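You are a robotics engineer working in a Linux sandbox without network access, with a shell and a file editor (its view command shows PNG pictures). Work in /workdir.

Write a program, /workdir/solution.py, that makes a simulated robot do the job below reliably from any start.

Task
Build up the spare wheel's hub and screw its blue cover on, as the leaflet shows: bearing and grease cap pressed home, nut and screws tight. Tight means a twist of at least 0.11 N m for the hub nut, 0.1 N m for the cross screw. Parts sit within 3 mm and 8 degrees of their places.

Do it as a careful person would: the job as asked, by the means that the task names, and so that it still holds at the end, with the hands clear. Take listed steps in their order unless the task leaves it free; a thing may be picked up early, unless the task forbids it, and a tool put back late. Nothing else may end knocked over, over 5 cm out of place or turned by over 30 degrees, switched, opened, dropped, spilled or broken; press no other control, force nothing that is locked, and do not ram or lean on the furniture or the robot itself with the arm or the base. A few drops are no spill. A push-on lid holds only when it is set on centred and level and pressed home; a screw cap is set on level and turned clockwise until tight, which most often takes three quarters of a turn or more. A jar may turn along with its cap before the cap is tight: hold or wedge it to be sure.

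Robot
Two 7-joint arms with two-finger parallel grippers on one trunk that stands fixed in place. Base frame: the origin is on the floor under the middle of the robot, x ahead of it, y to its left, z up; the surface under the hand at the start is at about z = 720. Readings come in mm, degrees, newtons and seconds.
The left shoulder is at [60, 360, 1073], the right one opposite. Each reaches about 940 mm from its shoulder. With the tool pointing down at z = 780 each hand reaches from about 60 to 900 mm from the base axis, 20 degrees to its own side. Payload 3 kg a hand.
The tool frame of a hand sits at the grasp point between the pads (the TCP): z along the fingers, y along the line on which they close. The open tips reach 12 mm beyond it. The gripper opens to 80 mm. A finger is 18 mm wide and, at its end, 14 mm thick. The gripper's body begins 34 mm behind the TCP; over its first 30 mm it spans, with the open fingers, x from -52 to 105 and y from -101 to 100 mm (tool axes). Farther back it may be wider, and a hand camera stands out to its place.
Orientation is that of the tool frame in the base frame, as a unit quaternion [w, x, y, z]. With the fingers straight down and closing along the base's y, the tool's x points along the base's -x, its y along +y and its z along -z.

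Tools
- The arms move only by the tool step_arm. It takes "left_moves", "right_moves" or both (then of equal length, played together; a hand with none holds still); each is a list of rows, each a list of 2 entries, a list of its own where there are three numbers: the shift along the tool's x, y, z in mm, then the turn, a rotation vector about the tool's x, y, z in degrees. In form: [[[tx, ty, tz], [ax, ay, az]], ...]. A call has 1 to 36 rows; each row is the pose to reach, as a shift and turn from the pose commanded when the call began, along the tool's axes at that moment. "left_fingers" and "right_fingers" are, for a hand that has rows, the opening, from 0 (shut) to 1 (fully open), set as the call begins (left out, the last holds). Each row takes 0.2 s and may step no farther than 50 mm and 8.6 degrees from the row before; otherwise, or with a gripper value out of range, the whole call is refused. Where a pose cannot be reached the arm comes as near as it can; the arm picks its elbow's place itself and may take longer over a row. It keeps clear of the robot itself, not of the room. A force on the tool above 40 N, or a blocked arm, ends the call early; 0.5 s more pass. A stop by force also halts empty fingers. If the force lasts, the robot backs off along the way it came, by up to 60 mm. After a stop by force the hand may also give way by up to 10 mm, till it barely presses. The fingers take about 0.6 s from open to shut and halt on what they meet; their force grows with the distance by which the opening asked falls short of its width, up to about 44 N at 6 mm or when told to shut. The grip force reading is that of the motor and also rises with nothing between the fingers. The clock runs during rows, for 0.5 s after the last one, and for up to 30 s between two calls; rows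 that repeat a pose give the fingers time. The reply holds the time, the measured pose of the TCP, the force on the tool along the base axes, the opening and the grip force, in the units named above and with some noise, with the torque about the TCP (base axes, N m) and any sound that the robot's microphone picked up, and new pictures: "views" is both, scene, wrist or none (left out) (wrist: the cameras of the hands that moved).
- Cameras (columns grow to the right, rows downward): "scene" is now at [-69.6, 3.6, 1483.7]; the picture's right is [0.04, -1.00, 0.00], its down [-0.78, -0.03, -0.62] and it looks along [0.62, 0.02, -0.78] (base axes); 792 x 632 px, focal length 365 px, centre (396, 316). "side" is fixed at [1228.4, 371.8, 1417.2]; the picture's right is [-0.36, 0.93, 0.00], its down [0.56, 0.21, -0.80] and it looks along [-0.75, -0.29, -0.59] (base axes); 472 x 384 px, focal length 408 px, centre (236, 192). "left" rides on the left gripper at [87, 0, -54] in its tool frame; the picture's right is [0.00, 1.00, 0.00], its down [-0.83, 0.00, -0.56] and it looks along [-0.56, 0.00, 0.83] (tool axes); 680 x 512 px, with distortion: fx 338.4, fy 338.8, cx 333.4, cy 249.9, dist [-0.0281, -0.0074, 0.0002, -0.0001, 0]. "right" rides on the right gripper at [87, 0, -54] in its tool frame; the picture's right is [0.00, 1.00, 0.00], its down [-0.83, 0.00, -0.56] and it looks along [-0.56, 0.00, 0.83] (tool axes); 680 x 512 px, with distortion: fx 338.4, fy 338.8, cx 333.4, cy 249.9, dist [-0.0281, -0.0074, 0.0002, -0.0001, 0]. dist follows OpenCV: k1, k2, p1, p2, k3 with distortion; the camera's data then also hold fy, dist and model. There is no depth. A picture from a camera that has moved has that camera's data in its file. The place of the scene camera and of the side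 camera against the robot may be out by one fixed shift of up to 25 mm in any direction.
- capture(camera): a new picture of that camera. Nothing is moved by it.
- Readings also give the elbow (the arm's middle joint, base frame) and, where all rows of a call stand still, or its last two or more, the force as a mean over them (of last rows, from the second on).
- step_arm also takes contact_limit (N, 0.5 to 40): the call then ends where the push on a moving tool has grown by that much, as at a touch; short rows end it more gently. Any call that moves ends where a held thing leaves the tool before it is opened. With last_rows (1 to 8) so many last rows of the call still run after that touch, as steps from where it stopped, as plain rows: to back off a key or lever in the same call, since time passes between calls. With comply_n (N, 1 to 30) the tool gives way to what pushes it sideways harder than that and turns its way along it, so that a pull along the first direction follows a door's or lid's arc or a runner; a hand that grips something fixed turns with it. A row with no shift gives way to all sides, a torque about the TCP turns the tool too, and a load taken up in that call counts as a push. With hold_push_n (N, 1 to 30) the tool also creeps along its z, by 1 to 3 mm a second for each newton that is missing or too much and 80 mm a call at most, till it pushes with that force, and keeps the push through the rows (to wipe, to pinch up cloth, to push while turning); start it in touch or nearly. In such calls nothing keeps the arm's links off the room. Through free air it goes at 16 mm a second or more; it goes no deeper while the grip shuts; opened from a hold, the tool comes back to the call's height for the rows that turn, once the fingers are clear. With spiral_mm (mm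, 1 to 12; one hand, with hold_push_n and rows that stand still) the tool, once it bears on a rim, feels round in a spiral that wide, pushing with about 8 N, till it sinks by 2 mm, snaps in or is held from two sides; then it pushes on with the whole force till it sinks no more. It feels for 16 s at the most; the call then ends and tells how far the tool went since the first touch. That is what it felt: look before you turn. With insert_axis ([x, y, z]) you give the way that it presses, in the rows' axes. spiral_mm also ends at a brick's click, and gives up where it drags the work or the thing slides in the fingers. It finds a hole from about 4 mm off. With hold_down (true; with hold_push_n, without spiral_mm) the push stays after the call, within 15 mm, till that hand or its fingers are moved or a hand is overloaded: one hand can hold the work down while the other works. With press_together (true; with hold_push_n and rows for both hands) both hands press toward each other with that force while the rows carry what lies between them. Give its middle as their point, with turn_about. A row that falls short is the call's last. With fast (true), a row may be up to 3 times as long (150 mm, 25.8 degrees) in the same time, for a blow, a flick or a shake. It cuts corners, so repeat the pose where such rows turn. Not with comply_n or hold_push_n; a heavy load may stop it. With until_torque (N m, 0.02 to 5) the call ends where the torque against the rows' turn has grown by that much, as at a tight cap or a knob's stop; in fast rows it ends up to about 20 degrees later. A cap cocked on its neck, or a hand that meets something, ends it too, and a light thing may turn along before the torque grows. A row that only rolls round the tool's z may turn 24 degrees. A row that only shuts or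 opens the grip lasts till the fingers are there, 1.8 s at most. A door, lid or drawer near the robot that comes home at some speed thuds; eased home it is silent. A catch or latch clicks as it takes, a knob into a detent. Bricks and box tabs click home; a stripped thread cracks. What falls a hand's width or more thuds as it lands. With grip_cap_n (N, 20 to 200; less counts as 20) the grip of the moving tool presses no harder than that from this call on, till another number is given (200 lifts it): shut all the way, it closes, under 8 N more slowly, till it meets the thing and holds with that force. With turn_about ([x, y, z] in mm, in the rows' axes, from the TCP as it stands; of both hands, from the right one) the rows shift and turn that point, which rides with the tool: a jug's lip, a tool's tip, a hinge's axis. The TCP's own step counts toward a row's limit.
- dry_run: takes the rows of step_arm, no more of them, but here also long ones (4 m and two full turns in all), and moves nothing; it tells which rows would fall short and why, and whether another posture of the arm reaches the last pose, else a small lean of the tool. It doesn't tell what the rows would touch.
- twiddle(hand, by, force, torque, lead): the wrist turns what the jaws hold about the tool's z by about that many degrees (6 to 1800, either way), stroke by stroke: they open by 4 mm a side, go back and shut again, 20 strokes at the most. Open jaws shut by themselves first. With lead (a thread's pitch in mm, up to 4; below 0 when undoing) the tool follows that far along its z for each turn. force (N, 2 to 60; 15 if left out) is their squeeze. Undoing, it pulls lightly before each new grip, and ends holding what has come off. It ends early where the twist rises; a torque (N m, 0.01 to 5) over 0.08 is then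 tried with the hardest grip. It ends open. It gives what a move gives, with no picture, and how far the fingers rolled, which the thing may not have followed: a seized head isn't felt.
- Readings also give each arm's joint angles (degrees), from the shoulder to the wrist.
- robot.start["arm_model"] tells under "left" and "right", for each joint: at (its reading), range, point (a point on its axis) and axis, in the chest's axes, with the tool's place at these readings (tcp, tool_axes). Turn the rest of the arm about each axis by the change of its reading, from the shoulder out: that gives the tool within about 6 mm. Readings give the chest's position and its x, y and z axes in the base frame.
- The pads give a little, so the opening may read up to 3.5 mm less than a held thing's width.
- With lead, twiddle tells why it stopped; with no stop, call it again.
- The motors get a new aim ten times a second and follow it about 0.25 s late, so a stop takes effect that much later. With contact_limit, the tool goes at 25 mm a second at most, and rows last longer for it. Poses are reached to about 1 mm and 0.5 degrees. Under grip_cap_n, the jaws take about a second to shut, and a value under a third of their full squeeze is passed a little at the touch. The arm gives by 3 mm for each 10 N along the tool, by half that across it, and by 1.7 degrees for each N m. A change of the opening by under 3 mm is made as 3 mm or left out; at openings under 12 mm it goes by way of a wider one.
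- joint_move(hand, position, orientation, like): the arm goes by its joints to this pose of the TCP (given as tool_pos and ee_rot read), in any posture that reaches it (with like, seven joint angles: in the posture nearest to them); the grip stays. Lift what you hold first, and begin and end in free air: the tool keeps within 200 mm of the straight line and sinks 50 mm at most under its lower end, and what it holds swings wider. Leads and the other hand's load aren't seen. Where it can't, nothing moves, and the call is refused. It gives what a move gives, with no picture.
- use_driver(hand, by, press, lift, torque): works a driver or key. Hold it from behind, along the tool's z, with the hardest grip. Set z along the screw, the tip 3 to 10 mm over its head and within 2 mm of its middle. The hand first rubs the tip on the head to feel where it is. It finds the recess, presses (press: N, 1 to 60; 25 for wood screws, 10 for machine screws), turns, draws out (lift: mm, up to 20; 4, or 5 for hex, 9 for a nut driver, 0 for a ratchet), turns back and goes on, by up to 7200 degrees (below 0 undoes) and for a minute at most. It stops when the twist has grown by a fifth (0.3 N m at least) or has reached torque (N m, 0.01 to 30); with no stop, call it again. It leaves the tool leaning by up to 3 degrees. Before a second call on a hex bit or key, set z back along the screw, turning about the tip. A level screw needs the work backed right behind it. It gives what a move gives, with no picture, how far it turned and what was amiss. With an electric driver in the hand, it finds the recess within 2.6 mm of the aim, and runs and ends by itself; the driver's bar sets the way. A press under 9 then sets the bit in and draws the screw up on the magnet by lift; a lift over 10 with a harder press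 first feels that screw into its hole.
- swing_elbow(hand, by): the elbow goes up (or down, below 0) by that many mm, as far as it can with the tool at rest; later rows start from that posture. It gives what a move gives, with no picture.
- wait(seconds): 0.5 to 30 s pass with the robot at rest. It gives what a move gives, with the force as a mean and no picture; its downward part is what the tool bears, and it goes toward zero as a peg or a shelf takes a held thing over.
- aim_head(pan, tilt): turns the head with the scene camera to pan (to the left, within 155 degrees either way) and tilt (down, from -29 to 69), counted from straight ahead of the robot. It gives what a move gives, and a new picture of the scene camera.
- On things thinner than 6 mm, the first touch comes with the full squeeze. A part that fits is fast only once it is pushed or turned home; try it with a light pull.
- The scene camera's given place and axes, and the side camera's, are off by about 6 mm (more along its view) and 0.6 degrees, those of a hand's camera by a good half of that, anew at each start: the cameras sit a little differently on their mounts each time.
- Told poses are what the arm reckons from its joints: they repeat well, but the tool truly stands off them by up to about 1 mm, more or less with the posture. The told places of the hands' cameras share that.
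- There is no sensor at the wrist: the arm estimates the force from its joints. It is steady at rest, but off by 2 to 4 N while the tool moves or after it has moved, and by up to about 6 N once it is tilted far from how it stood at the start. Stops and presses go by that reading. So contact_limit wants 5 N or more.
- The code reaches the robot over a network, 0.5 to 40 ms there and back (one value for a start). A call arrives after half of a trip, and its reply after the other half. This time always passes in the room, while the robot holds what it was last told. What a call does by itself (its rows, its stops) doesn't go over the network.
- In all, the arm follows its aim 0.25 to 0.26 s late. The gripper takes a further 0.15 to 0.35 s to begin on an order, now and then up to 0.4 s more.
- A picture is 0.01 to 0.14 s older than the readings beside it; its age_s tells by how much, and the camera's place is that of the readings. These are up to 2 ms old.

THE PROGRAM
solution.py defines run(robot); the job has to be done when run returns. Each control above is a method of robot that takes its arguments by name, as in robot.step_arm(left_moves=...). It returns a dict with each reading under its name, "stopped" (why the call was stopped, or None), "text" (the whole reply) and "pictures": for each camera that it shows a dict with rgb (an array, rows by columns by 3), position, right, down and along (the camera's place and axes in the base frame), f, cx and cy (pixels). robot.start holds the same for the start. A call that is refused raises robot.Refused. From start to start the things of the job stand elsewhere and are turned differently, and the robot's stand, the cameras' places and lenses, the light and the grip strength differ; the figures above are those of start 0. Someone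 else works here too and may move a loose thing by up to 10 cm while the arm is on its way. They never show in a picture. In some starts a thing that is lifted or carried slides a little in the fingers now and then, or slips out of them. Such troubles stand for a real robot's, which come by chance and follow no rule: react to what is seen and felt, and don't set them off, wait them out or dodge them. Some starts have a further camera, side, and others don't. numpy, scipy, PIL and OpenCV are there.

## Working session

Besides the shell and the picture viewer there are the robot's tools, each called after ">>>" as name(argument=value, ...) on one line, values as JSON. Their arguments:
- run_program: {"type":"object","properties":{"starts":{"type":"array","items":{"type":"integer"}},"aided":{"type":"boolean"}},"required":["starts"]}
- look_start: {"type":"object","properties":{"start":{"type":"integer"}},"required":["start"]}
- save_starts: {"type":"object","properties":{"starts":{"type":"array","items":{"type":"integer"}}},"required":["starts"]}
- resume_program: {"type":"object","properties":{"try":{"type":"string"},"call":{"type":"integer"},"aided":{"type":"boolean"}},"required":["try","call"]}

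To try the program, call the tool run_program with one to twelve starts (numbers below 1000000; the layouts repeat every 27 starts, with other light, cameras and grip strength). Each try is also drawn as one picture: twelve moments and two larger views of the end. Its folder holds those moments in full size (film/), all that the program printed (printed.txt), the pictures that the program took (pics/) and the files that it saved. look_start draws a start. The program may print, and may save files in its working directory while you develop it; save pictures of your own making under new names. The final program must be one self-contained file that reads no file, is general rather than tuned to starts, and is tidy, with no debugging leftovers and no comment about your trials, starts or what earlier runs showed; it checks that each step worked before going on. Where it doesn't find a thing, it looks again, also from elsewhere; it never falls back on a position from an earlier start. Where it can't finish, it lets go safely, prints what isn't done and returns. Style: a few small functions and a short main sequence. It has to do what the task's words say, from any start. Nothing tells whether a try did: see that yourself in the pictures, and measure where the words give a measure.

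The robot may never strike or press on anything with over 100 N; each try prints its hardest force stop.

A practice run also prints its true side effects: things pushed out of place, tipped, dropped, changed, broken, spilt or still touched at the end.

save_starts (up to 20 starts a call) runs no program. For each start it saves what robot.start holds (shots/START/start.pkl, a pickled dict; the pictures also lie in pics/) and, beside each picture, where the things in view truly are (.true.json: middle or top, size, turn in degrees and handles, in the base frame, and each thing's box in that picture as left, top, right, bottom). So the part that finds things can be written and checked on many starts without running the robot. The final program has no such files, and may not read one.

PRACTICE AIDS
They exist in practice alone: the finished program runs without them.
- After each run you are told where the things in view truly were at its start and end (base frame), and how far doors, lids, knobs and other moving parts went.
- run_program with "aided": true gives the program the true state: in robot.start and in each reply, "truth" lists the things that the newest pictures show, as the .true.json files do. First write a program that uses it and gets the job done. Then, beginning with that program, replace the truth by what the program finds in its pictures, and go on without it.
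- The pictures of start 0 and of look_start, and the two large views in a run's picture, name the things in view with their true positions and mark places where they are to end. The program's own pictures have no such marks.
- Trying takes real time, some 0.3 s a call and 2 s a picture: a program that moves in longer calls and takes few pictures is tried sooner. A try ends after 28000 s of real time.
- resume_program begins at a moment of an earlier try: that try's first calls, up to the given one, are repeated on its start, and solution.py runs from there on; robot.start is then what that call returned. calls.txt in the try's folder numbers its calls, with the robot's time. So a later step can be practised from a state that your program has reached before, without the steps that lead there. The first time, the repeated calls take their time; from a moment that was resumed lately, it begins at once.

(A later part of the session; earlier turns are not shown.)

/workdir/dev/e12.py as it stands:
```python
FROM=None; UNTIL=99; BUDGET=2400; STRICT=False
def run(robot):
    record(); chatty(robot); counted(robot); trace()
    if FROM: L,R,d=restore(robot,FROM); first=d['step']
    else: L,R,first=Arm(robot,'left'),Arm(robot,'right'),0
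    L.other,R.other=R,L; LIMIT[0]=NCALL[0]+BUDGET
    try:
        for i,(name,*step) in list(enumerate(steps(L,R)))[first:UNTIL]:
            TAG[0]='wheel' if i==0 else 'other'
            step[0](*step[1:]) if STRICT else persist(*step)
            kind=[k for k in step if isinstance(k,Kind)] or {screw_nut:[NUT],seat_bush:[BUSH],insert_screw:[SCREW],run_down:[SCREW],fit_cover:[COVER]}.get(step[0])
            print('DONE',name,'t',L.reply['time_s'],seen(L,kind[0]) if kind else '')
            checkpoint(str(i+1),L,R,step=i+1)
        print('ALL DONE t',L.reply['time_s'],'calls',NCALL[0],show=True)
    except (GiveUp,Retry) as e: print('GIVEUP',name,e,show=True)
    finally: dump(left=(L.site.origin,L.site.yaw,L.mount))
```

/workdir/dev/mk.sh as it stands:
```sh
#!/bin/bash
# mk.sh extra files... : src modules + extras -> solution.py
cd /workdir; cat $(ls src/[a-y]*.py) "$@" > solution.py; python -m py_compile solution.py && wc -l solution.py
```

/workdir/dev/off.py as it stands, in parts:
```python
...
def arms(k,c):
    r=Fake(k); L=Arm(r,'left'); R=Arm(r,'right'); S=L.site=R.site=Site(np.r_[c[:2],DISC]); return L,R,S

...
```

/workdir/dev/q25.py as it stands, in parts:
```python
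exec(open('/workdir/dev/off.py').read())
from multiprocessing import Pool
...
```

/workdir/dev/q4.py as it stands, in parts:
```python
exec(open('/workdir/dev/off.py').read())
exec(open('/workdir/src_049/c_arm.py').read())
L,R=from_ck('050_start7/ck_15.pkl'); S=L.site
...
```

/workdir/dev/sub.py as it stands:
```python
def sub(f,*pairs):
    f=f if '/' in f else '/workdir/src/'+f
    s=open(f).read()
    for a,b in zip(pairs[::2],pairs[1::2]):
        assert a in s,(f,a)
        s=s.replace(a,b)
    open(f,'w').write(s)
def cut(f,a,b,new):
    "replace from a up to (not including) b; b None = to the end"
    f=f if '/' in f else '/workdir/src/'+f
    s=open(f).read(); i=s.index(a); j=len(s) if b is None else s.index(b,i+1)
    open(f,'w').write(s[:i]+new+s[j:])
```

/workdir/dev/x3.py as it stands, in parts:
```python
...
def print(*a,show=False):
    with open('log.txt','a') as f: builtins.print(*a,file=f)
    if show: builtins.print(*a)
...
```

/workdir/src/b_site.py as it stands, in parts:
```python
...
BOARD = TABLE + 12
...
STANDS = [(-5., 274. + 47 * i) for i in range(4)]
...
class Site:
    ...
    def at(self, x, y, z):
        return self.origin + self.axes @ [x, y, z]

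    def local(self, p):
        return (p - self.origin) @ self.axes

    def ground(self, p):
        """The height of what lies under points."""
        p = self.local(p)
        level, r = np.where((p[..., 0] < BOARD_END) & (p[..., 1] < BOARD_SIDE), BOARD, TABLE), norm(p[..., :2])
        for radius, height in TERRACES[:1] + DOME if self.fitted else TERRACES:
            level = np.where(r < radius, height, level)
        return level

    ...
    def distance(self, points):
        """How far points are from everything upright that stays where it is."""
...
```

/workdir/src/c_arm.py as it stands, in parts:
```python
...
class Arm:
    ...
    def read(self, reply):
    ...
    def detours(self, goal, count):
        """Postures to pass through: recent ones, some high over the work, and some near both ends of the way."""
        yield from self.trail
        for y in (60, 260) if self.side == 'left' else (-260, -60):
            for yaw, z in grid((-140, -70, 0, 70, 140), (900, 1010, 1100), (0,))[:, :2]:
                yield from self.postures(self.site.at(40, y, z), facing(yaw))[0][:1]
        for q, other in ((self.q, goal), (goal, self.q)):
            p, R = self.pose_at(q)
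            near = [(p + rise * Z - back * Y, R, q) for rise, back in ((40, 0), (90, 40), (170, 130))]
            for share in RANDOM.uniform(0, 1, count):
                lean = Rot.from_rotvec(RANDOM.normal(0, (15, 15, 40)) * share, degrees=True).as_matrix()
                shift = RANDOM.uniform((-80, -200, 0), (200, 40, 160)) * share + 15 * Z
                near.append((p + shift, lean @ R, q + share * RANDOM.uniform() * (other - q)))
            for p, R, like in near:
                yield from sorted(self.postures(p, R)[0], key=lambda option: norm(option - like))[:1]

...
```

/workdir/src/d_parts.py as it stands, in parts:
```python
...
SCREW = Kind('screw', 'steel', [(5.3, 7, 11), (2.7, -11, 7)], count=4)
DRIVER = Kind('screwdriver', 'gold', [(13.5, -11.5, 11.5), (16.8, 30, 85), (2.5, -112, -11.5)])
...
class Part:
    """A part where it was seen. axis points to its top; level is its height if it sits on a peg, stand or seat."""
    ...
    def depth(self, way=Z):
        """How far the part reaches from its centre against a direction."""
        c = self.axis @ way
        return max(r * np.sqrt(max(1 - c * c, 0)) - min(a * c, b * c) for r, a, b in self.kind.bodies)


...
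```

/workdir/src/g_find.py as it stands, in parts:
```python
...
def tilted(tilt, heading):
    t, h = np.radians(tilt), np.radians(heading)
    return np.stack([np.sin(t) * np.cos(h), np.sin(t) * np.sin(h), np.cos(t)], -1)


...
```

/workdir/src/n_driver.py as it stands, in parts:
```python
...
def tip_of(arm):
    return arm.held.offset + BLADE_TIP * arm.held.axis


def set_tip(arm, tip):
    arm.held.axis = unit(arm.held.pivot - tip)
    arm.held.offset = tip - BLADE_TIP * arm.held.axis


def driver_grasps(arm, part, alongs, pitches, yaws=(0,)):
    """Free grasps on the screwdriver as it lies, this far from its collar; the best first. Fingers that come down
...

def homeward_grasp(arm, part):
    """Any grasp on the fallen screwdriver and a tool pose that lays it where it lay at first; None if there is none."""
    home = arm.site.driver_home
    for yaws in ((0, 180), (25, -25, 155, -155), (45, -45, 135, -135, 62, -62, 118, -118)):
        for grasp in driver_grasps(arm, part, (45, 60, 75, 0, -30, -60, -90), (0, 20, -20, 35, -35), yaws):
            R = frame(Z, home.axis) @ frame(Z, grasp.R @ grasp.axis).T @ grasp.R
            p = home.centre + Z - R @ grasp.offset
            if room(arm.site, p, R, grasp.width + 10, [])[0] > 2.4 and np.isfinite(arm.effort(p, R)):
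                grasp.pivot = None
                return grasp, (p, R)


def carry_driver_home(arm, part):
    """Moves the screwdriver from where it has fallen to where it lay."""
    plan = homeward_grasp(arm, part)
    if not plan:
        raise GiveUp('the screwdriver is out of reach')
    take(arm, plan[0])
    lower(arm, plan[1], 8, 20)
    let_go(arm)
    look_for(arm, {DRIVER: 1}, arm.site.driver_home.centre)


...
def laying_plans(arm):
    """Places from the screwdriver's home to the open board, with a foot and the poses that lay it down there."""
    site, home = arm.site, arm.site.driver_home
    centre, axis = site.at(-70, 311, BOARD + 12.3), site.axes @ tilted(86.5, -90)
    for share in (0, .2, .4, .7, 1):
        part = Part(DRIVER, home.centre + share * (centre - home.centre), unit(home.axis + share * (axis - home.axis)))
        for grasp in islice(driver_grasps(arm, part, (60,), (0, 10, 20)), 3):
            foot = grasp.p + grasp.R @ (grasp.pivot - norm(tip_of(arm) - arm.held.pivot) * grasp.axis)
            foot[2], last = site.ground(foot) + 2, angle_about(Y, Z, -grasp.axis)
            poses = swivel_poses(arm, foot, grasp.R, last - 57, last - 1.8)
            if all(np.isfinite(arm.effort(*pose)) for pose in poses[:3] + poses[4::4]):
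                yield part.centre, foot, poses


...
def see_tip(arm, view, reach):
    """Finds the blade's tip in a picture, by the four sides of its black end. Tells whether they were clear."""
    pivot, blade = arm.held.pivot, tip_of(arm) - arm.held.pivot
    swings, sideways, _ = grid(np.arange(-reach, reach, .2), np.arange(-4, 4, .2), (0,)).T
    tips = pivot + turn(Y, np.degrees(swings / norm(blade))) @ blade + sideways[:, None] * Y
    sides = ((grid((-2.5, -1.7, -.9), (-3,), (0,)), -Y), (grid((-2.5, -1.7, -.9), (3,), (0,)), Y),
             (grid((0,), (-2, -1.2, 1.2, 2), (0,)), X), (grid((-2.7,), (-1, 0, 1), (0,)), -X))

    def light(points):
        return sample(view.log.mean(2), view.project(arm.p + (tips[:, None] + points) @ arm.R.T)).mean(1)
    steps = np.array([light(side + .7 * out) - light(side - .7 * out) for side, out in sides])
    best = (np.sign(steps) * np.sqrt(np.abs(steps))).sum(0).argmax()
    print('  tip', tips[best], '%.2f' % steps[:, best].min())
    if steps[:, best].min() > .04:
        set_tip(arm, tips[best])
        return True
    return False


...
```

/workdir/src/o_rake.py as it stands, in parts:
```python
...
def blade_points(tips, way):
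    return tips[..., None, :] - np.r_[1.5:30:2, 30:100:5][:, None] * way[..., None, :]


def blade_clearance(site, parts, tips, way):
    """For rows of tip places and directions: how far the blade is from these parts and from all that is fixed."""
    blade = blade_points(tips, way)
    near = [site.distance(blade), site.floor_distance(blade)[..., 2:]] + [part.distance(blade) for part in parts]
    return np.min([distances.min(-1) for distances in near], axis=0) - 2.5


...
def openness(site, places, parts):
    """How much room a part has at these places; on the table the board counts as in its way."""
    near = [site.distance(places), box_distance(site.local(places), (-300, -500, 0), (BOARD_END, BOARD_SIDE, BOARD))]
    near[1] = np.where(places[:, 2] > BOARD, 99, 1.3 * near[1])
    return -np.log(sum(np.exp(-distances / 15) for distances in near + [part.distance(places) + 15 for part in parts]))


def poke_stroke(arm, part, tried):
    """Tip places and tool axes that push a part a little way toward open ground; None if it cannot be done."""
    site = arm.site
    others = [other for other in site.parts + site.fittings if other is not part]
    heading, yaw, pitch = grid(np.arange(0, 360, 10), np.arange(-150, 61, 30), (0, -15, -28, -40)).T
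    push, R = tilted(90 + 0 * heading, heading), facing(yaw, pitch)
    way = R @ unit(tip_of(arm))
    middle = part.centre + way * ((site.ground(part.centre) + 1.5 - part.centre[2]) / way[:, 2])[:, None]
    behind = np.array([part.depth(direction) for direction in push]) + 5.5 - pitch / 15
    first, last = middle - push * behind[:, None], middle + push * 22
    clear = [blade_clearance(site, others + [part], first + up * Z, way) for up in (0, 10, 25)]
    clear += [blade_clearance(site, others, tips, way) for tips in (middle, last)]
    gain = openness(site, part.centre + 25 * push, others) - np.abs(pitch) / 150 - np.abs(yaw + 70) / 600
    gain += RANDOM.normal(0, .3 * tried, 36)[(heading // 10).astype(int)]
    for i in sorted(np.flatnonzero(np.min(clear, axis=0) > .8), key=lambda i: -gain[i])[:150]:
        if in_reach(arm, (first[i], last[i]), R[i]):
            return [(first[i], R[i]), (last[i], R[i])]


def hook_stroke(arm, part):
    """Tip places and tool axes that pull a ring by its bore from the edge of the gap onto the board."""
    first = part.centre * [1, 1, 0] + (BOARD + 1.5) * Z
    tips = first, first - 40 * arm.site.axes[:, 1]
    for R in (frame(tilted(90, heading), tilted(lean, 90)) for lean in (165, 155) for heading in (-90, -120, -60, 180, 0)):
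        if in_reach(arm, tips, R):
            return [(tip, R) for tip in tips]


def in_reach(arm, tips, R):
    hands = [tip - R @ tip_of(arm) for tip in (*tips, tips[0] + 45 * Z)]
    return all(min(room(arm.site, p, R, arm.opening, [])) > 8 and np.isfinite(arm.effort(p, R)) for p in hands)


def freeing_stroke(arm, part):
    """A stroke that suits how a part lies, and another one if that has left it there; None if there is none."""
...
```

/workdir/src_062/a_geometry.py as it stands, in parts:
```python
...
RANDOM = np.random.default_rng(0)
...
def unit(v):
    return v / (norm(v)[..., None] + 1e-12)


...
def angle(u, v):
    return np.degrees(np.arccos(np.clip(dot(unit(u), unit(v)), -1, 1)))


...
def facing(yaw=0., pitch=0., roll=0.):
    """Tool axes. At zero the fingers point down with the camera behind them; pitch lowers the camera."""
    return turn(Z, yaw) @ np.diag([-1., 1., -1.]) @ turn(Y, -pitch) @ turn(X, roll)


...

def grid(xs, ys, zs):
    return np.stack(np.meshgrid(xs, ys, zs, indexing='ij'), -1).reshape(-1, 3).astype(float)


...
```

```bash
cd /workdir; python - <<'E'
exec(open('/workdir/dev/sub.py').read())
cut('o_rake.py','def poke_stroke(','def hook_stroke(','''def poke_stroke(arm, part, tried):
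    """Tip places and tool axes that push a part a little way toward open ground; None if it cannot be done."""
    site = arm.site
    others = [other for other in site.parts + site.fittings if other is not part]
    heading, yaw, pitch, aside = grid(np.arange(0, 360, 10), np.arange(-150, 61, 30), (0, -15, -28, -40), (0, -8, 8)).T
    push, R = tilted(90 + 0 * heading, heading), facing(yaw, pitch)
    way = R @ unit(tip_of(arm))
    middle = part.centre + way * ((site.ground(part.centre) + 1.5 - part.centre[2]) / way[:, 2])[:, None] * (aside == 0)[:, None]
    middle += np.cross(Z, push) * aside[:, None]
    middle[:, 2] = site.ground(part.centre) + 1.5
    behind = np.array([part.depth(direction) for direction in push]) + 5.5 - pitch / 15
    first, last = middle - push * behind[:, None], middle + push * 22
    clear = [blade_clearance(site, others + [part], first + up * Z, way) for up in (0, 10, 25)]
    clear += [blade_clearance(site, others, tips, way) for tips in (middle, last)]
    clear.append(2 - np.min([part.distance(blade_points(tips, way)).min(1) for tips in np.linspace(first, last, 9)], 0))
    gain = openness(site, part.centre + 25 * push, others) - np.abs(pitch) / 150 - np.abs(yaw + 70) / 600
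    gain += RANDOM.normal(0, .3 * tried, 36)[(heading // 10).astype(int)] - np.abs(aside) / 10
    for i in sorted(np.flatnonzero(np.min(clear, axis=0) > .8), key=lambda i: -gain[i])[:150]:
        if in_reach(arm, (first[i], last[i]), R[i]):
            return [(first[i], R[i]), (last[i], R[i])]


''')
sub('o_rake.py',"""    middle = part.centre + way * ((site.ground(part.centre) + 1.5 - part.centre[2]) / way[:, 2])[:, None] * (aside == 0)[:, None]
    middle += np.cross(Z, push) * aside[:, None]
    middle[:, 2] = site.ground(part.centre) + 1.5
""","""    middle = part.centre + way * ((site.ground(part.centre) + 1.5 - part.centre[2]) / way[:, 2])[:, None]
    middle += np.cross(Z, push) * aside[:, None]
""")
sub('n_driver.py','''def homeward_grasp(arm, part):
    """Any grasp on the fallen screwdriver and a tool pose that lays it where it lay at first; None if there is none."""
    home = arm.site.driver_home
''','''def clear_lane(site):
    """The screwdriver as it would lie on the free strip of board beside the screws' stands."""
    return Part(DRIVER, site.at(STANDS[0][0] - 65, 311, BOARD + 12.3), site.axes @ tilted(86.5, -90))


def homeward_grasp(arm, part, home):
    """Any grasp on the fallen screwdriver and a tool pose that lays it at its home; None if there is none."""
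''','''    plan = homeward_grasp(arm, part)
''','''    home = arm.site.driver_home or clear_lane(arm.site)
    plan = homeward_grasp(arm, part, home)
''','arm.site.driver_home.centre)','home.centre)',
'''    site, home = arm.site, arm.site.driver_home
    centre, axis = site.at(-70, 311, BOARD + 12.3), site.axes @ tilted(86.5, -90)
    for share in (0, .2, .4, .7, 1):
        part = Part(DRIVER, home.centre + share * (centre - home.centre), unit(home.axis + share * (axis - home.axis)))
''','''    site, home, lane = arm.site, arm.site.driver_home, clear_lane(arm.site)
    for share in (0, .2, .4, .7, 1):
        part = Part(DRIVER, home.centre + share * (lane.centre - home.centre),
                    unit(home.axis + share * (lane.axis - home.axis)))
''')
E
export OMP_NUM_THREADS=1 OPENBLAS_NUM_THREADS=1; cat > dev/q26.py <<'E'
exec(open('/workdir/dev/off.py').read())
L,R,S=arms(1,(537,65)); S.leaflet=(0,0,225)
home=Part(DRIVER,S.at(-100,311,744.3),tilted(86.5,-90)); S.driver_home=home
g=next(driver_grasps(L,home,(60,56),(0,10,20))); L.held=g; set_tip(L,np.array([3,0,176.])); L.opening=32
for xy,h in (((231.5,462),130),((231.5,462),-50),((236,476),10),((269,475),20),((100,466),0),((100,473),90),((-9,262),30),((236,440),90)):
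    p=Part(SCREW,S.at(*xy,724.3 if xy[1]>400 else 736.3),tilted(80,h)); S.parts=[p]; out=[]; t=time.time(); S.raked=[]
    for i in range(4):
        s=freeing_stroke(L,p); out.append(s and (len(s),S.local(s[0][0])[:2].round().tolist(),S.local(s[-1][0])[:2].round().tolist(),round(angle(s[0][1][:,2],-Z))))
    print(xy,h,str(out).replace('.0','').replace(' ',''),round(time.time()-t,1))
E
python dev/q26.py
```

```text
Traceback (most recent call last):
  File "/workdir/dev/q26.py", line 8, in <module>
    s=freeing_stroke(L,p); out.append(s and (len(s),S.local(s[0][0])[:2].round().tolist(),S.local(s[-1][0])[:2].round().tolist(),round(angle(s[0][1][:,2],-Z))))
  File "/workdir/src/o_rake.py", line 80, in freeing_stroke
    stations = next(filter(None, (plan() for plan in np.roll(plans, -tried))), None)
  File "/workdir/src/o_rake.py", line 80, in <genexpr>
    stations = next(filter(None, (plan() for plan in np.roll(plans, -tried))), None)
                                  ~~~~^^
  File "/workdir/src/o_rake.py", line 75, in <lambda>
    plans = [lambda: poke_stroke(arm, part, tried)]
                     ~~~~~~~~~~~^^^^^^^^^^^^^^^^^^
  File "/workdir/src/o_rake.py", line 40, in poke_stroke
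    heading, yaw, pitch, aside = grid(np.arange(0, 360, 10), np.arange(-150, 61, 30), (0, -15, -28, -40), (0, -8, 8)).T
                                 ~~~~^^^^^^^^^^^^^^^^^^^^^^^^^^^^^^^^^^^^^^^^^^^^^^^^^^^^^^^^^^^^^^^^^^^^^^^^^^^^^^^^
TypeError: grid() takes 3 positional arguments but 4 were given
```

```bash
cd /workdir; python - <<'E'
exec(open('/workdir/dev/sub.py').read())
sub('a_geometry.py',"""def grid(xs, ys, zs):
    return np.stack(np.meshgrid(xs, ys, zs, indexing='ij'), -1).reshape(-1, 3).astype(float)
""",'''def grid(*ranges):
    """Rows of all combinations of values."""
    return np.stack(np.meshgrid(*ranges, indexing='ij'), -1).reshape(-1, len(ranges)).astype(float)
''')
sub('c_arm.py',"grid((-140, -70, 0, 70, 140), (900, 1010, 1100), (0,))[:, :2]","grid((-140, -70, 0, 70, 140), (900, 1010, 1100))")
sub('n_driver.py',"swings, sideways, _ = grid(np.arange(-reach, reach, .2), np.arange(-4, 4, .2), (0,)).T","swings, sideways = grid(np.arange(-reach, reach, .2), np.arange(-4, 4, .2)).T")
E
export OMP_NUM_THREADS=1 OPENBLAS_NUM_THREADS=1; python dev/q26.py
```

```text
(231.5, 462) 130 [(2,[219,480],[255,459],28),(5,[214,478],[275,466],48),(2,[222,482],[253,456],28),(5,[214,478],[275,466],48)] 1.2
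(231.5, 462) -50 [(2,[217,477],[255,464],28),(5,[216,478],[275,466],48),(2,[217,477],[255,464],28),(5,[216,478],[275,466],48)] 1.2
(236, 476) 10 [(2,[218,481],[258,474],28),(5,[218,478],[275,466],48),(2,[218,481],[258,474],28),(5,[218,478],[275,466],48)] 1.2
(269, 475) 20 [(2,[253,482],[290,469],28),(2,[289,477],[247,477],28),(2,[254,482],[277,455],28),(2,[253,482],[290,469],28)] 2.5
(100, 466) 0 [(5,[82,478],[275,466],48),(2,[78,473],[119,480],40),(5,[82,478],[275,466],48),(2,[81,476],[122,476],28)] 1.4
(100, 473) 90 [(5,[88,478],[275,466],48),(2,[87,474],[121,474],28),(5,[88,478],[275,466],48),(2,[87,474],[121,474],28)] 1.1
(-9, 262) 30 [(2,[7,268],[-30,255],0),(2,[-18,270],[8,248],0),(2,[-17,278],[-17,240],0),(2,[7,268],[-30,255],0)] 2.2
(236, 440) 90 [(2,[236,461],[236,420],28),(2,[236,423],[236,464],28),(2,[241,462],[248,421],28),(2,[236,461],[236,420],28)] 2.3
```

```bash
cd /workdir; sed -i 's/BUDGET=2400/BUDGET=2000/' dev/e12.py; dev/mk.sh dev/x3.py dev/e12.py; python -m pyflakes solution.py 2>/dev/null | head
```

```text
2306 solution.py
```

>>> run_program(starts=[4,9,35,18,19,20,21,22,23,24,25,26], aided=true)

```text
start 4: the program ran to its end; ended at 1921 s after 1169 calls; force stops 1, the hardest at 40 N; side effects: none; picture: runs/063_start4/film.png
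truly, at the start (base frame, mm): spacer middle [792.0, 399.0, 725.0], turned -159.0 degrees; dust seal middle [773.0, 460.0, 732.0], turned 166.0 degrees; axle washer middle [662.0, 345.0, 743.0], turned -90.0 degrees; rubber bush middle [674.0, 533.0, 725.0], turned -135.0 degrees; rubber bush middle [511.0, 451.0, 737.0], turned -127.0 degrees; rubber bush middle [587.0, 386.0, 737.0], turned -90.0 degrees; rubber bush middle [664.0, 403.0, 737.0], turned -69.0 degrees; blue cover middle [552.0, -300.0, 772.0], turned -90.0 degrees; ball bearing middle [722.0, 345.0, 737.0], turned -90.0 degrees; hub nut middle [816.0, 394.0, 725.0], turned 120.0 degrees; grease cap middle [665.0, 464.0, 751.0], turned 53.0 degrees; cross screw middle [525.0, 529.0, 730.0], turned 71.0 degrees; cross screw middle [539.0, 531.0, 724.0], turned 95.0 degrees; cross screw middle [483.0, 403.0, 736.0], turned -177.0 degrees; cross screw middle [532.0, 339.0, 743.0], turned -90.0 degrees; spare wheel middle [537.0, 65.0, 779.0], turned -90.0 degrees
truly, at the end (base frame, mm): spacer middle [537.0, 65.0, 798.0], turned -154.0 degrees; dust seal middle [538.0, 65.0, 797.0], turned 161.0 degrees; axle washer middle [537.0, 65.0, 805.0], turned -84.0 degrees; rubber bush middle [464.0, -9.0, 816.0], turned 144.0 degrees; rubber bush middle [611.0, 139.0, 816.0], turned 173.0 degrees; rubber bush middle [611.0, -8.0, 816.0], turned -87.0 degrees; rubber bush middle [464.0, 139.0, 816.0], turned 0.0 degrees; blue cover middle [539.0, 65.0, 837.0], turned -90.0 degrees; ball bearing middle [538.0, 65.0, 788.0], turned -86.0 degrees; hub nut middle [538.0, 65.0, 811.0], turned -106.0 degrees; grease cap middle [538.0, 65.0, 803.0], turned 25.0 degrees; cross screw middle [611.0, -8.0,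 816.0], turned 83.0 degrees; cross screwdriver middle [432.0, 393.0, 745.0], turned 92.0 degrees; old engine middle [685.0, -756.0, 852.0], turned -90.0 degrees
ALL DONE t 1920.5 calls 1169

start 9: the program ran to its end; ended at 1978 s after 1257 calls; force stops 0; side effects: none; picture: runs/063_start9/film.png
truly, at the start (base frame, mm): spacer middle [644.0, 391.0, 737.0], turned -142.0 degrees; dust seal middle [469.0, 540.0, 735.0], turned 126.0 degrees; axle washer middle [562.0, 395.0, 743.0], turned -90.0 degrees; rubber bush middle [665.0, 517.0, 737.0], turned 94.0 degrees; rubber bush middle [618.0, 564.0, 737.0], turned 6.0 degrees; rubber bush middle [605.0, 386.0, 737.0], turned -144.0 degrees; rubber bush middle [487.0, 389.0, 737.0], turned -90.0 degrees; blue cover middle [452.0, -250.0, 772.0], turned -90.0 degrees; ball bearing middle [562.0, 453.0, 737.0], turned -50.0 degrees; hub nut middle [703.0, 452.0, 725.0], turned 152.0 degrees; grease cap middle [554.0, 525.0, 751.0], turned -90.0 degrees; cross screw middle [495.0, 588.0, 724.0], turned 37.0 degrees; cross screw middle [387.0, 526.0, 736.0], turned 108.0 degrees; cross screw middle [394.0, 458.0, 736.0], turned 91.0 degrees; cross screw middle [432.0, 389.0, 743.0], turned -90.0 degrees; cross screwdriver middle [337.0, 440.0, 747.0], turned 90.0 degrees
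truly, at the end (base frame, mm): spacer middle [437.0, 115.0, 798.0], turned -135.0 degrees; dust seal middle [437.0, 115.0, 797.0], turned -157.0 degrees; axle washer middle [437.0, 115.0, 805.0], turned -104.0 degrees; rubber bush middle [363.0, 189.0, 816.0], turned -178.0 degrees; rubber bush middle [510.0, 189.0, 816.0], turned -30.0 degrees; rubber bush middle [363.0, 42.0, 816.0], turned -123.0 degrees; rubber bush middle [510.0, 42.0, 816.0], turned -45.0 degrees; blue cover middle [438.0, 116.0, 837.0], turned -90.0 degrees; ball bearing middle [437.0, 115.0, 788.0], turned -90.0 degrees; hub nut middle [437.0, 115.0, 811.0], turned 122.0 degrees; grease cap middle [437.0, 115.0, 803.0], turned -120.0 degrees; cross screw middle [363.0, 42.0, 817.0], turned 11.0 degrees; cross screw middle [510.0, 42.0, 817.0], turned 82.0 degrees; cross screwdriver middle [340.0, 438.0, 747.0], turned 90.0 degrees; old engine middle [586.0, -706.0, 852.0], turned -90.0 degrees
ALL DONE t 1977.8 calls 1256

start 35: the program ran to its end; ended at 1844 s after 1118 calls; force stops 0; side effects: none; picture: runs/063_start35/film.png
truly, at the start (base frame, mm): spacer middle [676.0, 338.0, 730.0], turned 9.0 degrees; dust seal middle [650.0, 510.0, 735.0], turned -134.0 degrees; axle washer middle [562.0, 345.0, 743.0], turned -90.0 degrees; rubber bush middle [417.0, 500.0, 737.0], turned 171.0 degrees; rubber bush middle [470.0, 466.0, 737.0], turned -29.0 degrees; rubber bush middle [531.0, 404.0, 737.0], turned 163.0 degrees; rubber bush middle [566.0, 403.0, 737.0], turned -61.0 degrees; blue cover middle [452.0, -300.0, 772.0], turned -90.0 degrees; ball bearing middle [726.0, 392.0, 725.0], turned -2.0 degrees; hub nut middle [657.0, 393.0, 737.0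], turned 180.0 degrees; grease cap middle [554.0, 475.0, 751.0], turned -90.0 degrees; cross screw middle [425.0, 533.0, 724.0], turned 123.0 degrees; cross screw middle [484.0, 423.0, 736.0], turned -179.0 degrees; cross screw middle [432.0, 386.0, 743.0], turned -90.0 degrees; cross screw middle [374.0, 403.0, 736.0], turned 48.0 degrees; spare wheel middle [437.0, 65.0, 779.0], turned -90.0 degrees
truly, at the end (base frame, mm): spacer middle [436.0, 65.0, 798.0], turned -131.0 degrees; dust seal middle [436.0, 65.0, 797.0], turned -4.0 degrees; axle washer middle [437.0, 66.0, 805.0], turned -87.0 degrees; rubber bush middle [363.0, -8.0, 816.0], turned -74.0 degrees; rubber bush middle [510.0, 138.0, 816.0], turned -93.0 degrees; rubber bush middle [364.0, 139.0, 816.0], turned 157.0 degrees; rubber bush middle [510.0, -8.0, 816.0], turned -137.0 degrees; blue cover middle [438.0, 65.0, 837.0], turned -90.0 degrees; ball bearing middle [437.0, 65.0, 788.0], turned 4.0 degrees; hub nut middle [437.0, 65.0, 811.0], turned -120.0 degrees; grease cap middle [437.0, 65.0, 803.0], turned -120.0 degrees; cross screw middle [363.0, -8.0, 817.0], turned -170.0 degrees; cross screw middle [510.0, -8.0, 817.0], turned 112.0 degrees; cross screw middle [363.0, 139.0, 817.0], turned -161.0 degrees; cross screwdriver middle [339.0, 390.0, 747.0], turned 90.0 degrees; old engine middle [586.0, -756.0, 852.0], turned -90.0 degrees
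ALL DONE t 1844.4 calls 1115

start 18: the program ran to its end; ended at 2077 s after 1339 calls; force stops 0; side effects: none; picture: runs/063_start18/film.png
truly, at the start (base frame, mm): spacer middle [597.0, 440.0, 737.0], turned -116.0 degrees; dust seal middle [701.0, 566.0, 735.0], turned 56.0 degrees; axle washer middle [612.0, 395.0, 743.0], turned -90.0 degrees; rubber bush middle [404.0, 571.0, 737.0], turned -115.0 degrees; rubber bush middle [514.0, 589.0, 728.0], turned -1.0 degrees; rubber bush middle [726.0, 385.0, 725.0], turned -150.0 degrees; rubber bush middle [656.0, 355.0, 737.0], turned 24.0 degrees; blue cover middle [502.0, -250.0, 772.0], turned -90.0 degrees; ball bearing middle [672.0, 395.0, 737.0], turned -90.0 degrees; hub nut middle [772.0, 447.0, 725.0], turned 116.0 degrees; grease cap middle [539.0, 500.0, 751.0], turned -155.0 degrees; cross screw middle [429.0, 477.0, 736.0], turned 18.0 degrees; cross screw middle [725.0, 519.0, 731.0], turned -3.0 degrees; cross screw middle [482.0, 436.0, 743.0], turned -90.0 degrees; cross screw middle [482.0, 389.0, 743.0], turned -90.0 degrees; cross screwdriver middle [387.0, 440.0, 747.0], turned 90.0 degrees
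truly, at the end (base frame, mm): spacer middle [486.0, 115.0, 798.0], turned -123.0 degrees; dust seal middle [486.0, 115.0, 797.0], turned -162.0 degrees; axle washer middle [487.0, 116.0, 805.0], turned -91.0 degrees; rubber bush middle [560.0, 189.0, 816.0], turned -161.0 degrees; rubber bush middle [413.0, 41.0, 816.0], turned -119.0 degrees; rubber bush middle [413.0, 189.0, 816.0], turned 138.0 degrees; rubber bush middle [560.0, 42.0, 816.0], turned -40.0 degrees; blue cover middle [488.0, 116.0, 836.0], turned -90.0 degrees; ball bearing middle [487.0, 115.0, 788.0], turned -90.0 degrees; hub nut middle [487.0, 115.0, 811.0], turned -16.0 degrees; grease cap middle [487.0, 115.0, 803.0], turned -160.0 degrees; cross screw middle [413.0, 42.0, 816.0], turned 103.0 degrees; cross screw middle [560.0, 42.0, 816.0], turned 2.0 degrees; cross screwdriver middle [391.0, 438.0, 747.0], turned 90.0 degrees; old engine middle [635.0, -706.0, 852.0], turned -90.0 degrees
ALL DONE t 2077.0 calls 1339

start 19: the program ran to its end; ended at 1516 s after 953 calls; force stops 0; side effects: fw driver is still touched; picture: runs/063_start19/film.png
truly, at the start (base frame, mm): spacer middle [484.0, 457.0, 737.0], turned -158.0 degrees; dust seal middle [582.0, 515.0, 735.0], turned -59.0 degrees; axle washer middle [562.0, 395.0, 743.0], turned -90.0 degrees; rubber bush middle [388.0, 478.0, 737.0], turned 6.0 degrees; rubber bush middle [363.0, 573.0, 737.0], turned 27.0 degrees; rubber bush middle [718.0, 423.0, 725.0], turned -94.0 degrees; rubber bush middle [660.0, 397.0, 737.0], turned -66.0 degrees; blue cover middle [452.0, -250.0, 772.0], turned -90.0 degrees; ball bearing middle [576.0, 458.0, 737.0], turned 69.0 degrees; hub nut middle [681.0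, 465.0, 730.0], turned 105.0 degrees; grease cap middle [488.0, 554.0, 751.0], turned 159.0 degrees; cross screw middle [639.0, 563.0, 736.0], turned 116.0 degrees; cross screw middle [374.0, 529.0, 736.0], turned 154.0 degrees; cross screw middle [432.0, 436.0, 743.0], turned -90.0 degrees; cross screw middle [432.0, 389.0, 743.0], turned -90.0 degrees; spare wheel middle [437.0, 115.0, 779.0], turned -90.0 degrees
truly, at the end (base frame, mm): spacer middle [437.0, 114.0, 798.0], turned -159.0 degrees; dust seal middle [436.0, 114.0, 797.0], turned -85.0 degrees; axle washer middle [437.0, 115.0, 805.0], turned -95.0 degrees; rubber bush middle [510.0, 189.0, 816.0], turned 93.0 degrees; rubber bush middle [363.0, 42.0, 816.0], turned 180.0 degrees; rubber bush middle [363.0, 189.0, 816.0], turned -38.0 degrees; rubber bush middle [510.0, 42.0, 816.0], turned -52.0 degrees; blue cover middle [438.0, 114.0, 836.0], turned -90.0 degrees; ball bearing middle [437.0, 115.0, 788.0], turned 37.0 degrees; hub nut middle [437.0, 115.0, 811.0], turned 29.0 degrees; grease cap middle [437.0, 115.0, 803.0], turned -129.0 degrees; cross screw middle [510.0, 188.0, 816.0], turned -87.0 degrees; cross screw middle [363.0, 41.0, 816.0], turned -159.0 degrees; cross screw middle [363.0, 188.0, 816.0], turned 122.0 degrees; cross screw middle [510.0, 41.0, 816.0], turned 115.0 degrees; cross screwdriver middle [502.0, 40.0, 926.0], turned -109.0 degrees
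GIVEUP tighten screw 1 the screwdriver is stuck in a screw

start 20: the program ran to its end; ended at 2598 s after 1665 calls; force stops 0; side effects: none; picture: runs/063_start20/film.png
truly, at the start (base frame, mm): spacer middle [722.0, 405.0, 737.0], turned -90.0 degrees; dust seal middle [772.0, 528.0, 730.0], turned -178.0 degrees; axle washer middle [662.0, 345.0, 743.0], turned -90.0 degrees; rubber bush middle [724.0, 535.0, 728.0], turned 0.0 degrees; rubber bush middle [485.0, 534.0, 728.0], turned -1.0 degrees; rubber bush middle [820.0, 330.0, 725.0], turned 112.0 degrees; rubber bush middle [658.0, 384.0, 737.0], turned 100.0 degrees; blue cover middle [552.0, -300.0, 772.0], turned -90.0 degrees; ball bearing middle [722.0, 345.0, 737.0], turned -90.0 degrees; hub nut middle [807.0, 401.0, 725.0], turned -28.0 degrees; grease cap middle [725.0, 468.0, 751.0], turned -101.0 degrees; cross screw middle [518.0, 533.0, 724.0], turned 106.0 degrees; cross screw middle [479.0, 420.0, 736.0], turned 73.0 degrees; cross screw middle [532.0, 386.0, 743.0], turned -90.0 degrees; cross screw middle [537.0, 312.0, 736.0], turned -51.0 degrees; spare wheel middle [537.0, 65.0, 779.0], turned -90.0 degrees
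truly, at the end (base frame, mm): spacer middle [537.0, 64.0, 798.0], turned -112.0 degrees; dust seal middle [537.0, 65.0, 797.0], turned -123.0 degrees; axle washer middle [538.0, 64.0, 805.0], turned -86.0 degrees; rubber bush middle [463.0, -9.0, 816.0], turned -61.0 degrees; rubber bush middle [610.0, 139.0, 816.0], turned -123.0 degrees; rubber bush middle [464.0, 139.0, 816.0], turned 55.0 degrees; rubber bush middle [610.0, -9.0, 816.0], turned 90.0 degrees; blue cover middle [538.0, 65.0, 837.0], turned -90.0 degrees; ball bearing middle [537.0, 65.0, 788.0], turned -90.0 degrees; hub nut middle [537.0, 65.0, 811.0], turned -149.0 degrees; grease cap middle [537.0, 65.0, 803.0], turned -113.0 degrees; cross screw middle [464.0, -9.0, 816.0], turned -100.0 degrees; cross screw middle [611.0, 138.0, 816.0], turned 13.0 degrees; cross screw middle [611.0, -9.0, 816.0], turned 11.0 degrees; cross screw middle [464.0, 138.0, 816.0], turned -99.0 degrees; cross screwdriver middle [441.0, 387.0, 747.0], turned 89.0 degrees
ALL DONE t 2597.7 calls 1665

start 21: the program ran to its end; ended at 1989 s after 1258 calls; force stops 1, the hardest at 40 N; side effects: none; picture: runs/063_start21/film.png
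truly, at the start (base frame, mm): spacer middle [622.0, 505.0, 737.0], turned -90.0 degrees; dust seal middle [673.0, 567.0, 732.0], turned -72.0 degrees; axle washer middle [562.0, 445.0, 743.0], turned -90.0 degrees; rubber bush middle [532.0, 565.0, 737.0], turned 26.0 degrees; rubber bush middle [503.0, 634.0, 726.0], turned -100.0 degrees; rubber bush middle [647.0, 406.0, 737.0], turned 61.0 degrees; rubber bush middle [685.0, 483.0, 725.0], turned -58.0 degrees; blue cover middle [452.0, -200.0, 772.0], turned -90.0 degrees; ball bearing middle [622.0, 445.0, 737.0], turned -90.0 degrees; hub nut middle [562.0, 505.0, 737.0], turned -90.0 degrees; grease cap middle [589.0, 560.0, 751.0], turned -11.0 degrees; cross screw middle [413.0, 605.0, 736.0], turned 166.0 degrees; cross screw middle [681.0, 521.0, 724.0], turned -8.0 degrees; cross screw middle [432.0, 486.0, 743.0], turned -90.0 degrees; cross screw middle [432.0, 439.0, 743.0], turned -90.0 degrees; spare wheel middle [437.0, 165.0, 779.0], turned -90.0 degrees
truly, at the end (base frame, mm): spacer middle [437.0, 165.0, 798.0], turned -93.0 degrees; dust seal middle [437.0, 165.0, 797.0], turned -139.0 degrees; axle washer middle [437.0, 165.0, 805.0], turned -90.0 degrees; rubber bush middle [363.0, 92.0, 816.0], turned -95.0 degrees; rubber bush middle [510.0, 92.0, 816.0], turned 1.0 degrees; rubber bush middle [510.0, 239.0, 816.0], turned -3.0 degrees; blue cover middle [439.0, 165.0, 836.0], turned -90.0 degrees; ball bearing middle [437.0, 165.0, 788.0], turned -93.0 degrees; hub nut middle [437.0, 165.0, 811.0], turned -64.0 degrees; grease cap middle [437.0, 165.0, 803.0], turned -51.0 degrees; cross screw middle [511.0, 239.0, 816.0], turned 66.0 degrees; cross screw middle [363.0, 92.0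, 816.0], turned -135.0 degrees; cross screw middle [510.0, 92.0, 816.0], turned 81.0 degrees; cross screwdriver middle [338.0, 487.0, 740.0], turned 92.0 degrees; old engine middle [586.0, -656.0, 852.0], turned -90.0 degrees
ALL DONE t 1988.8 calls 1233

start 22: the program ran to its end; ended at 3307 s after 2001 calls; force stops 0; side effects: none; picture: runs/063_start22/film.png
truly, at the start (base frame, mm): spacer middle [772.0, 405.0, 737.0], turned -90.0 degrees; dust seal middle [807.0, 452.0, 735.0], turned -179.0 degrees; axle washer middle [712.0, 345.0, 743.0], turned -90.0 degrees; rubber bush middle [671.0, 417.0, 737.0], turned -180.0 degrees; rubber bush middle [748.0, 523.0, 737.0], turned 136.0 degrees; rubber bush middle [736.0, 310.0, 737.0], turned -96.0 degrees; rubber bush middle [773.0, 345.0, 737.0], turned -110.0 degrees; blue cover middle [602.0, -300.0, 772.0], turned -90.0 degrees; ball bearing middle [825.0, 357.0, 733.0], turned 125.0 degrees; hub nut middle [712.0, 405.0, 737.0], turned -90.0 degrees; grease cap middle [693.0, 516.0, 751.0], turned 83.0 degrees; cross screw middle [595.0, 523.0, 735.0], turned 88.0 degrees; cross screw middle [609.0, 426.0, 736.0], turned 159.0 degrees; cross screw middle [582.0, 386.0, 743.0], turned -90.0 degrees; cross screw middle [582.0, 339.0, 743.0], turned -90.0 degrees; cross screwdriver middle [487.0, 390.0, 747.0], turned 90.0 degrees
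truly, at the end (base frame, mm): spacer middle [586.0, 65.0, 798.0], turned -83.0 degrees; dust seal middle [586.0, 65.0, 797.0], turned 158.0 degrees; axle washer middle [587.0, 64.0, 805.0], turned -84.0 degrees; rubber bush middle [514.0, 138.0, 816.0], turned 147.0 degrees; rubber bush middle [514.0, -9.0, 816.0], turned -153.0 degrees; rubber bush middle [661.0, 138.0, 816.0], turned -114.0 degrees; rubber bush middle [661.0, -9.0, 816.0], turned -156.0 degrees; blue cover middle [587.0, 65.0, 837.0], turned -90.0 degrees; ball bearing middle [587.0, 64.0, 788.0], turned 53.0 degrees; hub nut middle [587.0, 64.0, 811.0], turned -45.0 degrees; grease cap middle [587.0, 64.0, 803.0], turned -163.0 degrees; cross screw middle [513.0, 138.0, 822.0], turned 2.0 degrees; cross screw middle [660.0, -9.0, 822.0], turned -93.0 degrees; cross screw middle [655.0, 265.0, 736.0], turned -154.0 degrees; cross screwdriver middle [487.0, 390.0, 747.0], turned 90.0 degrees; spare wheel middle [587.0, 64.0, 779.0], turned -90.0 degrees
GIVEUP put screw 4 in too many calls

start 23: the program ran to its end; ended at 2023 s after 1282 calls; force stops 0; side effects: none; picture: runs/063_start23/film.png
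truly, at the start (base frame, mm): spacer middle [632.0, 449.0, 737.0], turned 169.0 degrees; dust seal middle [672.0, 515.0, 735.0], turned -90.0 degrees; axle washer middle [612.0, 395.0, 743.0], turned -90.0 degrees; rubber bush middle [711.0, 530.0, 737.0], turned 104.0 degrees; rubber bush middle [484.0, 584.0, 728.0], turned 138.0 degrees; rubber bush middle [584.0, 450.0, 737.0], turned -134.0 degrees; rubber bush middle [591.0, 358.0, 737.0], turned 65.0 degrees; blue cover middle [502.0, -250.0, 772.0], turned -90.0 degrees; ball bearing middle [724.0, 408.0, 733.0], turned -81.0 degrees; hub nut middle [774.0, 380.0, 725.0], turned 171.0 degrees; grease cap middle [535.0, 512.0, 751.0], turned -8.0 degrees; cross screw middle [546.0, 582.0, 724.0], turned 124.0 degrees; cross screw middle [604.0, 572.0, 736.0], turned 169.0 degrees; cross screw middle [492.0, 354.0, 736.0], turned -40.0 degrees; cross screw middle [482.0, 389.0, 743.0], turned -90.0 degrees; spare wheel middle [487.0, 115.0, 779.0], turned -90.0 degrees
truly, at the end (base frame, mm): spacer middle [487.0, 115.0, 798.0], turned 163.0 degrees; dust seal middle [487.0, 115.0, 797.0], turned -109.0 degrees; axle washer middle [487.0, 114.0, 805.0], turned -97.0 degrees; rubber bush middle [413.0, 188.0, 816.0], turned 150.0 degrees; rubber bush middle [413.0, 41.0, 816.0], turned 63.0 degrees; rubber bush middle [560.0, 41.0, 816.0], turned -59.0 degrees; rubber bush middle [560.0, 188.0, 816.0], turned 60.0 degrees; blue cover middle [488.0, 113.0, 837.0], turned -90.0 degrees; ball bearing middle [487.0, 114.0, 788.0], turned 131.0 degrees; hub nut middle [487.0, 114.0, 811.0], turned -104.0 degrees; grease cap middle [487.0, 114.0, 803.0], turned -28.0 degrees; cross screw middle [560.0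, 41.0, 816.0], turned 114.0 degrees; cross screwdriver middle [390.0, 433.0, 747.0], turned 90.0 degrees; old engine middle [635.0, -706.0, 852.0], turned -90.0 degrees
ALL DONE t 2023.4 calls 1282

start 24: the program ran to its end; ended at 1801 s after 1086 calls; force stops 1, the hardest at 40 N; side effects: none; picture: runs/063_start24/film.png
truly, at the start (base frame, mm): spacer middle [697.0, 449.0, 737.0], turned -88.0 degrees; dust seal middle [700.0, 564.0, 735.0], turned -99.0 degrees; axle washer middle [612.0, 395.0, 743.0], turned -90.0 degrees; rubber bush middle [449.0, 573.0, 737.0], turned -170.0 degrees; rubber bush middle [518.0, 508.0, 737.0], turned 62.0 degrees; rubber bush middle [567.0, 453.0, 737.0], turned 179.0 degrees; rubber bush middle [624.0, 441.0, 737.0], turned 20.0 degrees; blue cover middle [502.0, -250.0, 772.0], turned -90.0 degrees; ball bearing middle [699.0, 385.0, 737.0], turned -7.0 degrees; hub nut middle [751.0, 411.0, 725.0], turned -98.0 degrees; grease cap middle [591.0, 517.0, 751.0], turned 89.0 degrees; cross screw middle [579.0, 590.0, 724.0], turned -121.0 degrees; cross screw middle [653.0, 487.0, 736.0], turned -25.0 degrees; cross screw middle [482.0, 436.0, 743.0], turned -90.0 degrees; cross screw middle [482.0, 389.0, 743.0], turned -90.0 degrees; cross screwdriver middle [387.0, 440.0, 747.0], turned 90.0 degrees
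truly, at the end (base frame, mm): spacer middle [486.0, 114.0, 798.0], turned -102.0 degrees; dust seal middle [486.0, 114.0, 797.0], turned 42.0 degrees; axle washer middle [487.0, 114.0, 805.0], turned -89.0 degrees; rubber bush middle [413.0, 41.0, 816.0], turned -134.0 degrees; rubber bush middle [560.0, 188.0, 816.0], turned 0.0 degrees; rubber bush middle [560.0, 41.0, 816.0], turned 113.0 degrees; rubber bush middle [413.0, 188.0, 816.0], turned 30.0 degrees; blue cover middle [488.0, 114.0, 837.0], turned -90.0 degrees; ball bearing middle [487.0, 115.0, 788.0], turned -11.0 degrees; hub nut middle [487.0, 115.0, 811.0], turned -9.0 degrees; grease cap middle [487.0, 115.0, 803.0], turned 59.0 degrees; cross screw middle [413.0, 41.0, 817.0], turned 53.0 degrees; cross screw middle [560.0, 188.0, 817.0], turned 73.0 degrees; cross screw middle [560.0, 41.0, 817.0], turned 106.0 degrees; cross screwdriver middle [380.0, 440.0, 745.0], turned 93.0 degrees; old engine middle [636.0, -706.0, 852.0], turned -90.0 degrees
ALL DONE t 1801.4 calls 1085

start 25: the program ran to its end; ended at 1704 s after 1047 calls; force stops 0; side effects: none; picture: runs/063_start25/film.png
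truly, at the start (base frame, mm): spacer middle [672.0, 405.0, 737.0], turned -90.0 degrees; dust seal middle [589.0, 414.0, 735.0], turned -79.0 degrees; axle washer middle [612.0, 345.0, 743.0], turned -90.0 degrees; rubber bush middle [431.0, 476.0, 737.0], turned -106.0 degrees; rubber bush middle [633.0, 418.0, 737.0], turned -148.0 degrees; rubber bush middle [537.0, 386.0, 737.0], turned -90.0 degrees; rubber bush middle [727.0, 399.0, 725.0], turned -166.0 degrees; blue cover middle [502.0, -300.0, 772.0], turned -90.0 degrees; ball bearing middle [704.0, 350.0, 737.0], turned -121.0 degrees; hub nut middle [776.0, 410.0, 725.0], turned -130.0 degrees; grease cap middle [602.0, 524.0, 751.0], turned -107.0 degrees; cross screw middle [459.0, 441.0, 736.0], turned 66.0 degrees; cross screw middle [505.0, 485.0, 736.0], turned 174.0 degrees; cross screw middle [452.0, 403.0, 736.0], turned -125.0 degrees; cross screw middle [482.0, 339.0, 743.0], turned -90.0 degrees; cross screwdriver middle [387.0, 390.0, 747.0], turned 90.0 degrees
truly, at the end (base frame, mm): spacer middle [487.0, 65.0, 798.0], turned -74.0 degrees; dust seal middle [487.0, 65.0, 797.0], turned -83.0 degrees; axle washer middle [487.0, 64.0, 805.0], turned -85.0 degrees; rubber bush middle [413.0, 138.0, 816.0], turned -83.0 degrees; rubber bush middle [560.0, 138.0, 816.0], turned 169.0 degrees; rubber bush middle [560.0, -9.0, 816.0], turned -173.0 degrees; rubber bush middle [413.0, -9.0, 816.0], turned -120.0 degrees; blue cover middle [489.0, 65.0, 836.0], turned -90.0 degrees; ball bearing middle [487.0, 65.0, 788.0], turned -121.0 degrees; hub nut middle [487.0, 65.0, 811.0], turned 15.0 degrees; grease cap middle [487.0, 65.0, 803.0], turned -7.0 degrees; cross screw middle [560.0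, -9.0, 816.0], turned 109.0 degrees; cross screwdriver middle [390.0, 390.0, 747.0], turned 90.0 degrees; old engine middle [636.0, -756.0, 852.0], turned -90.0 degrees
ALL DONE t 1703.5 calls 1047

start 26: the program ran to its end; ended at 1925 s after 1118 calls; force stops 0; side effects: none; picture: runs/063_start26/film.png
truly, at the start (base frame, mm): spacer middle [665.0, 370.0, 737.0], turned -3.0 degrees; dust seal middle [622.0, 562.0, 735.0], turned 47.0 degrees; axle washer middle [562.0, 395.0, 743.0], turned -90.0 degrees; rubber bush middle [401.0, 538.0, 737.0], turned 56.0 degrees; rubber bush middle [651.0, 511.0, 737.0], turned -150.0 degrees; rubber bush middle [608.0, 353.0, 737.0], turned 90.0 degrees; rubber bush middle [577.0, 428.0, 737.0], turned 177.0 degrees; blue cover middle [452.0, -250.0, 772.0], turned -90.0 degrees; ball bearing middle [720.0, 423.0, 725.0], turned 126.0 degrees; hub nut middle [662.0, 424.0, 737.0], turned 169.0 degrees; grease cap middle [554.0, 525.0, 751.0], turned -90.0 degrees; cross screw middle [480.0, 524.0, 736.0], turned 43.0 degrees; cross screw middle [400.0, 480.0, 736.0], turned -8.0 degrees; cross screw middle [432.0, 436.0, 743.0], turned -90.0 degrees; cross screw middle [390.0, 451.0, 736.0], turned 180.0 degrees; spare wheel middle [437.0, 115.0, 779.0], turned -90.0 degrees
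truly, at the end (base frame, mm): spacer middle [437.0, 115.0, 798.0], turned -5.0 degrees; dust seal middle [436.0, 116.0, 797.0], turned -108.0 degrees; axle washer middle [437.0, 116.0, 805.0], turned -95.0 degrees; rubber bush middle [364.0, 42.0, 816.0], turned 159.0 degrees; rubber bush middle [511.0, 42.0, 816.0], turned -90.0 degrees; rubber bush middle [364.0, 189.0, 816.0], turned -179.0 degrees; rubber bush middle [510.0, 189.0, 816.0], turned 121.0 degrees; blue cover middle [439.0, 116.0, 836.0], turned -90.0 degrees; ball bearing middle [437.0, 115.0, 788.0], turned 121.0 degrees; hub nut middle [437.0, 115.0, 811.0], turned 129.0 degrees; grease cap middle [437.0, 115.0, 803.0], turned -120.0 degrees; cross screw middle [511.0, 42.0, 816.0], turned 23.0 degrees; cross screwdriver middle [341.0, 440.0, 744.0], turned 87.0 degrees; old engine middle [586.0, -706.0, 852.0], turned -90.0 degrees
ALL DONE t 1925.2 calls 1117
```

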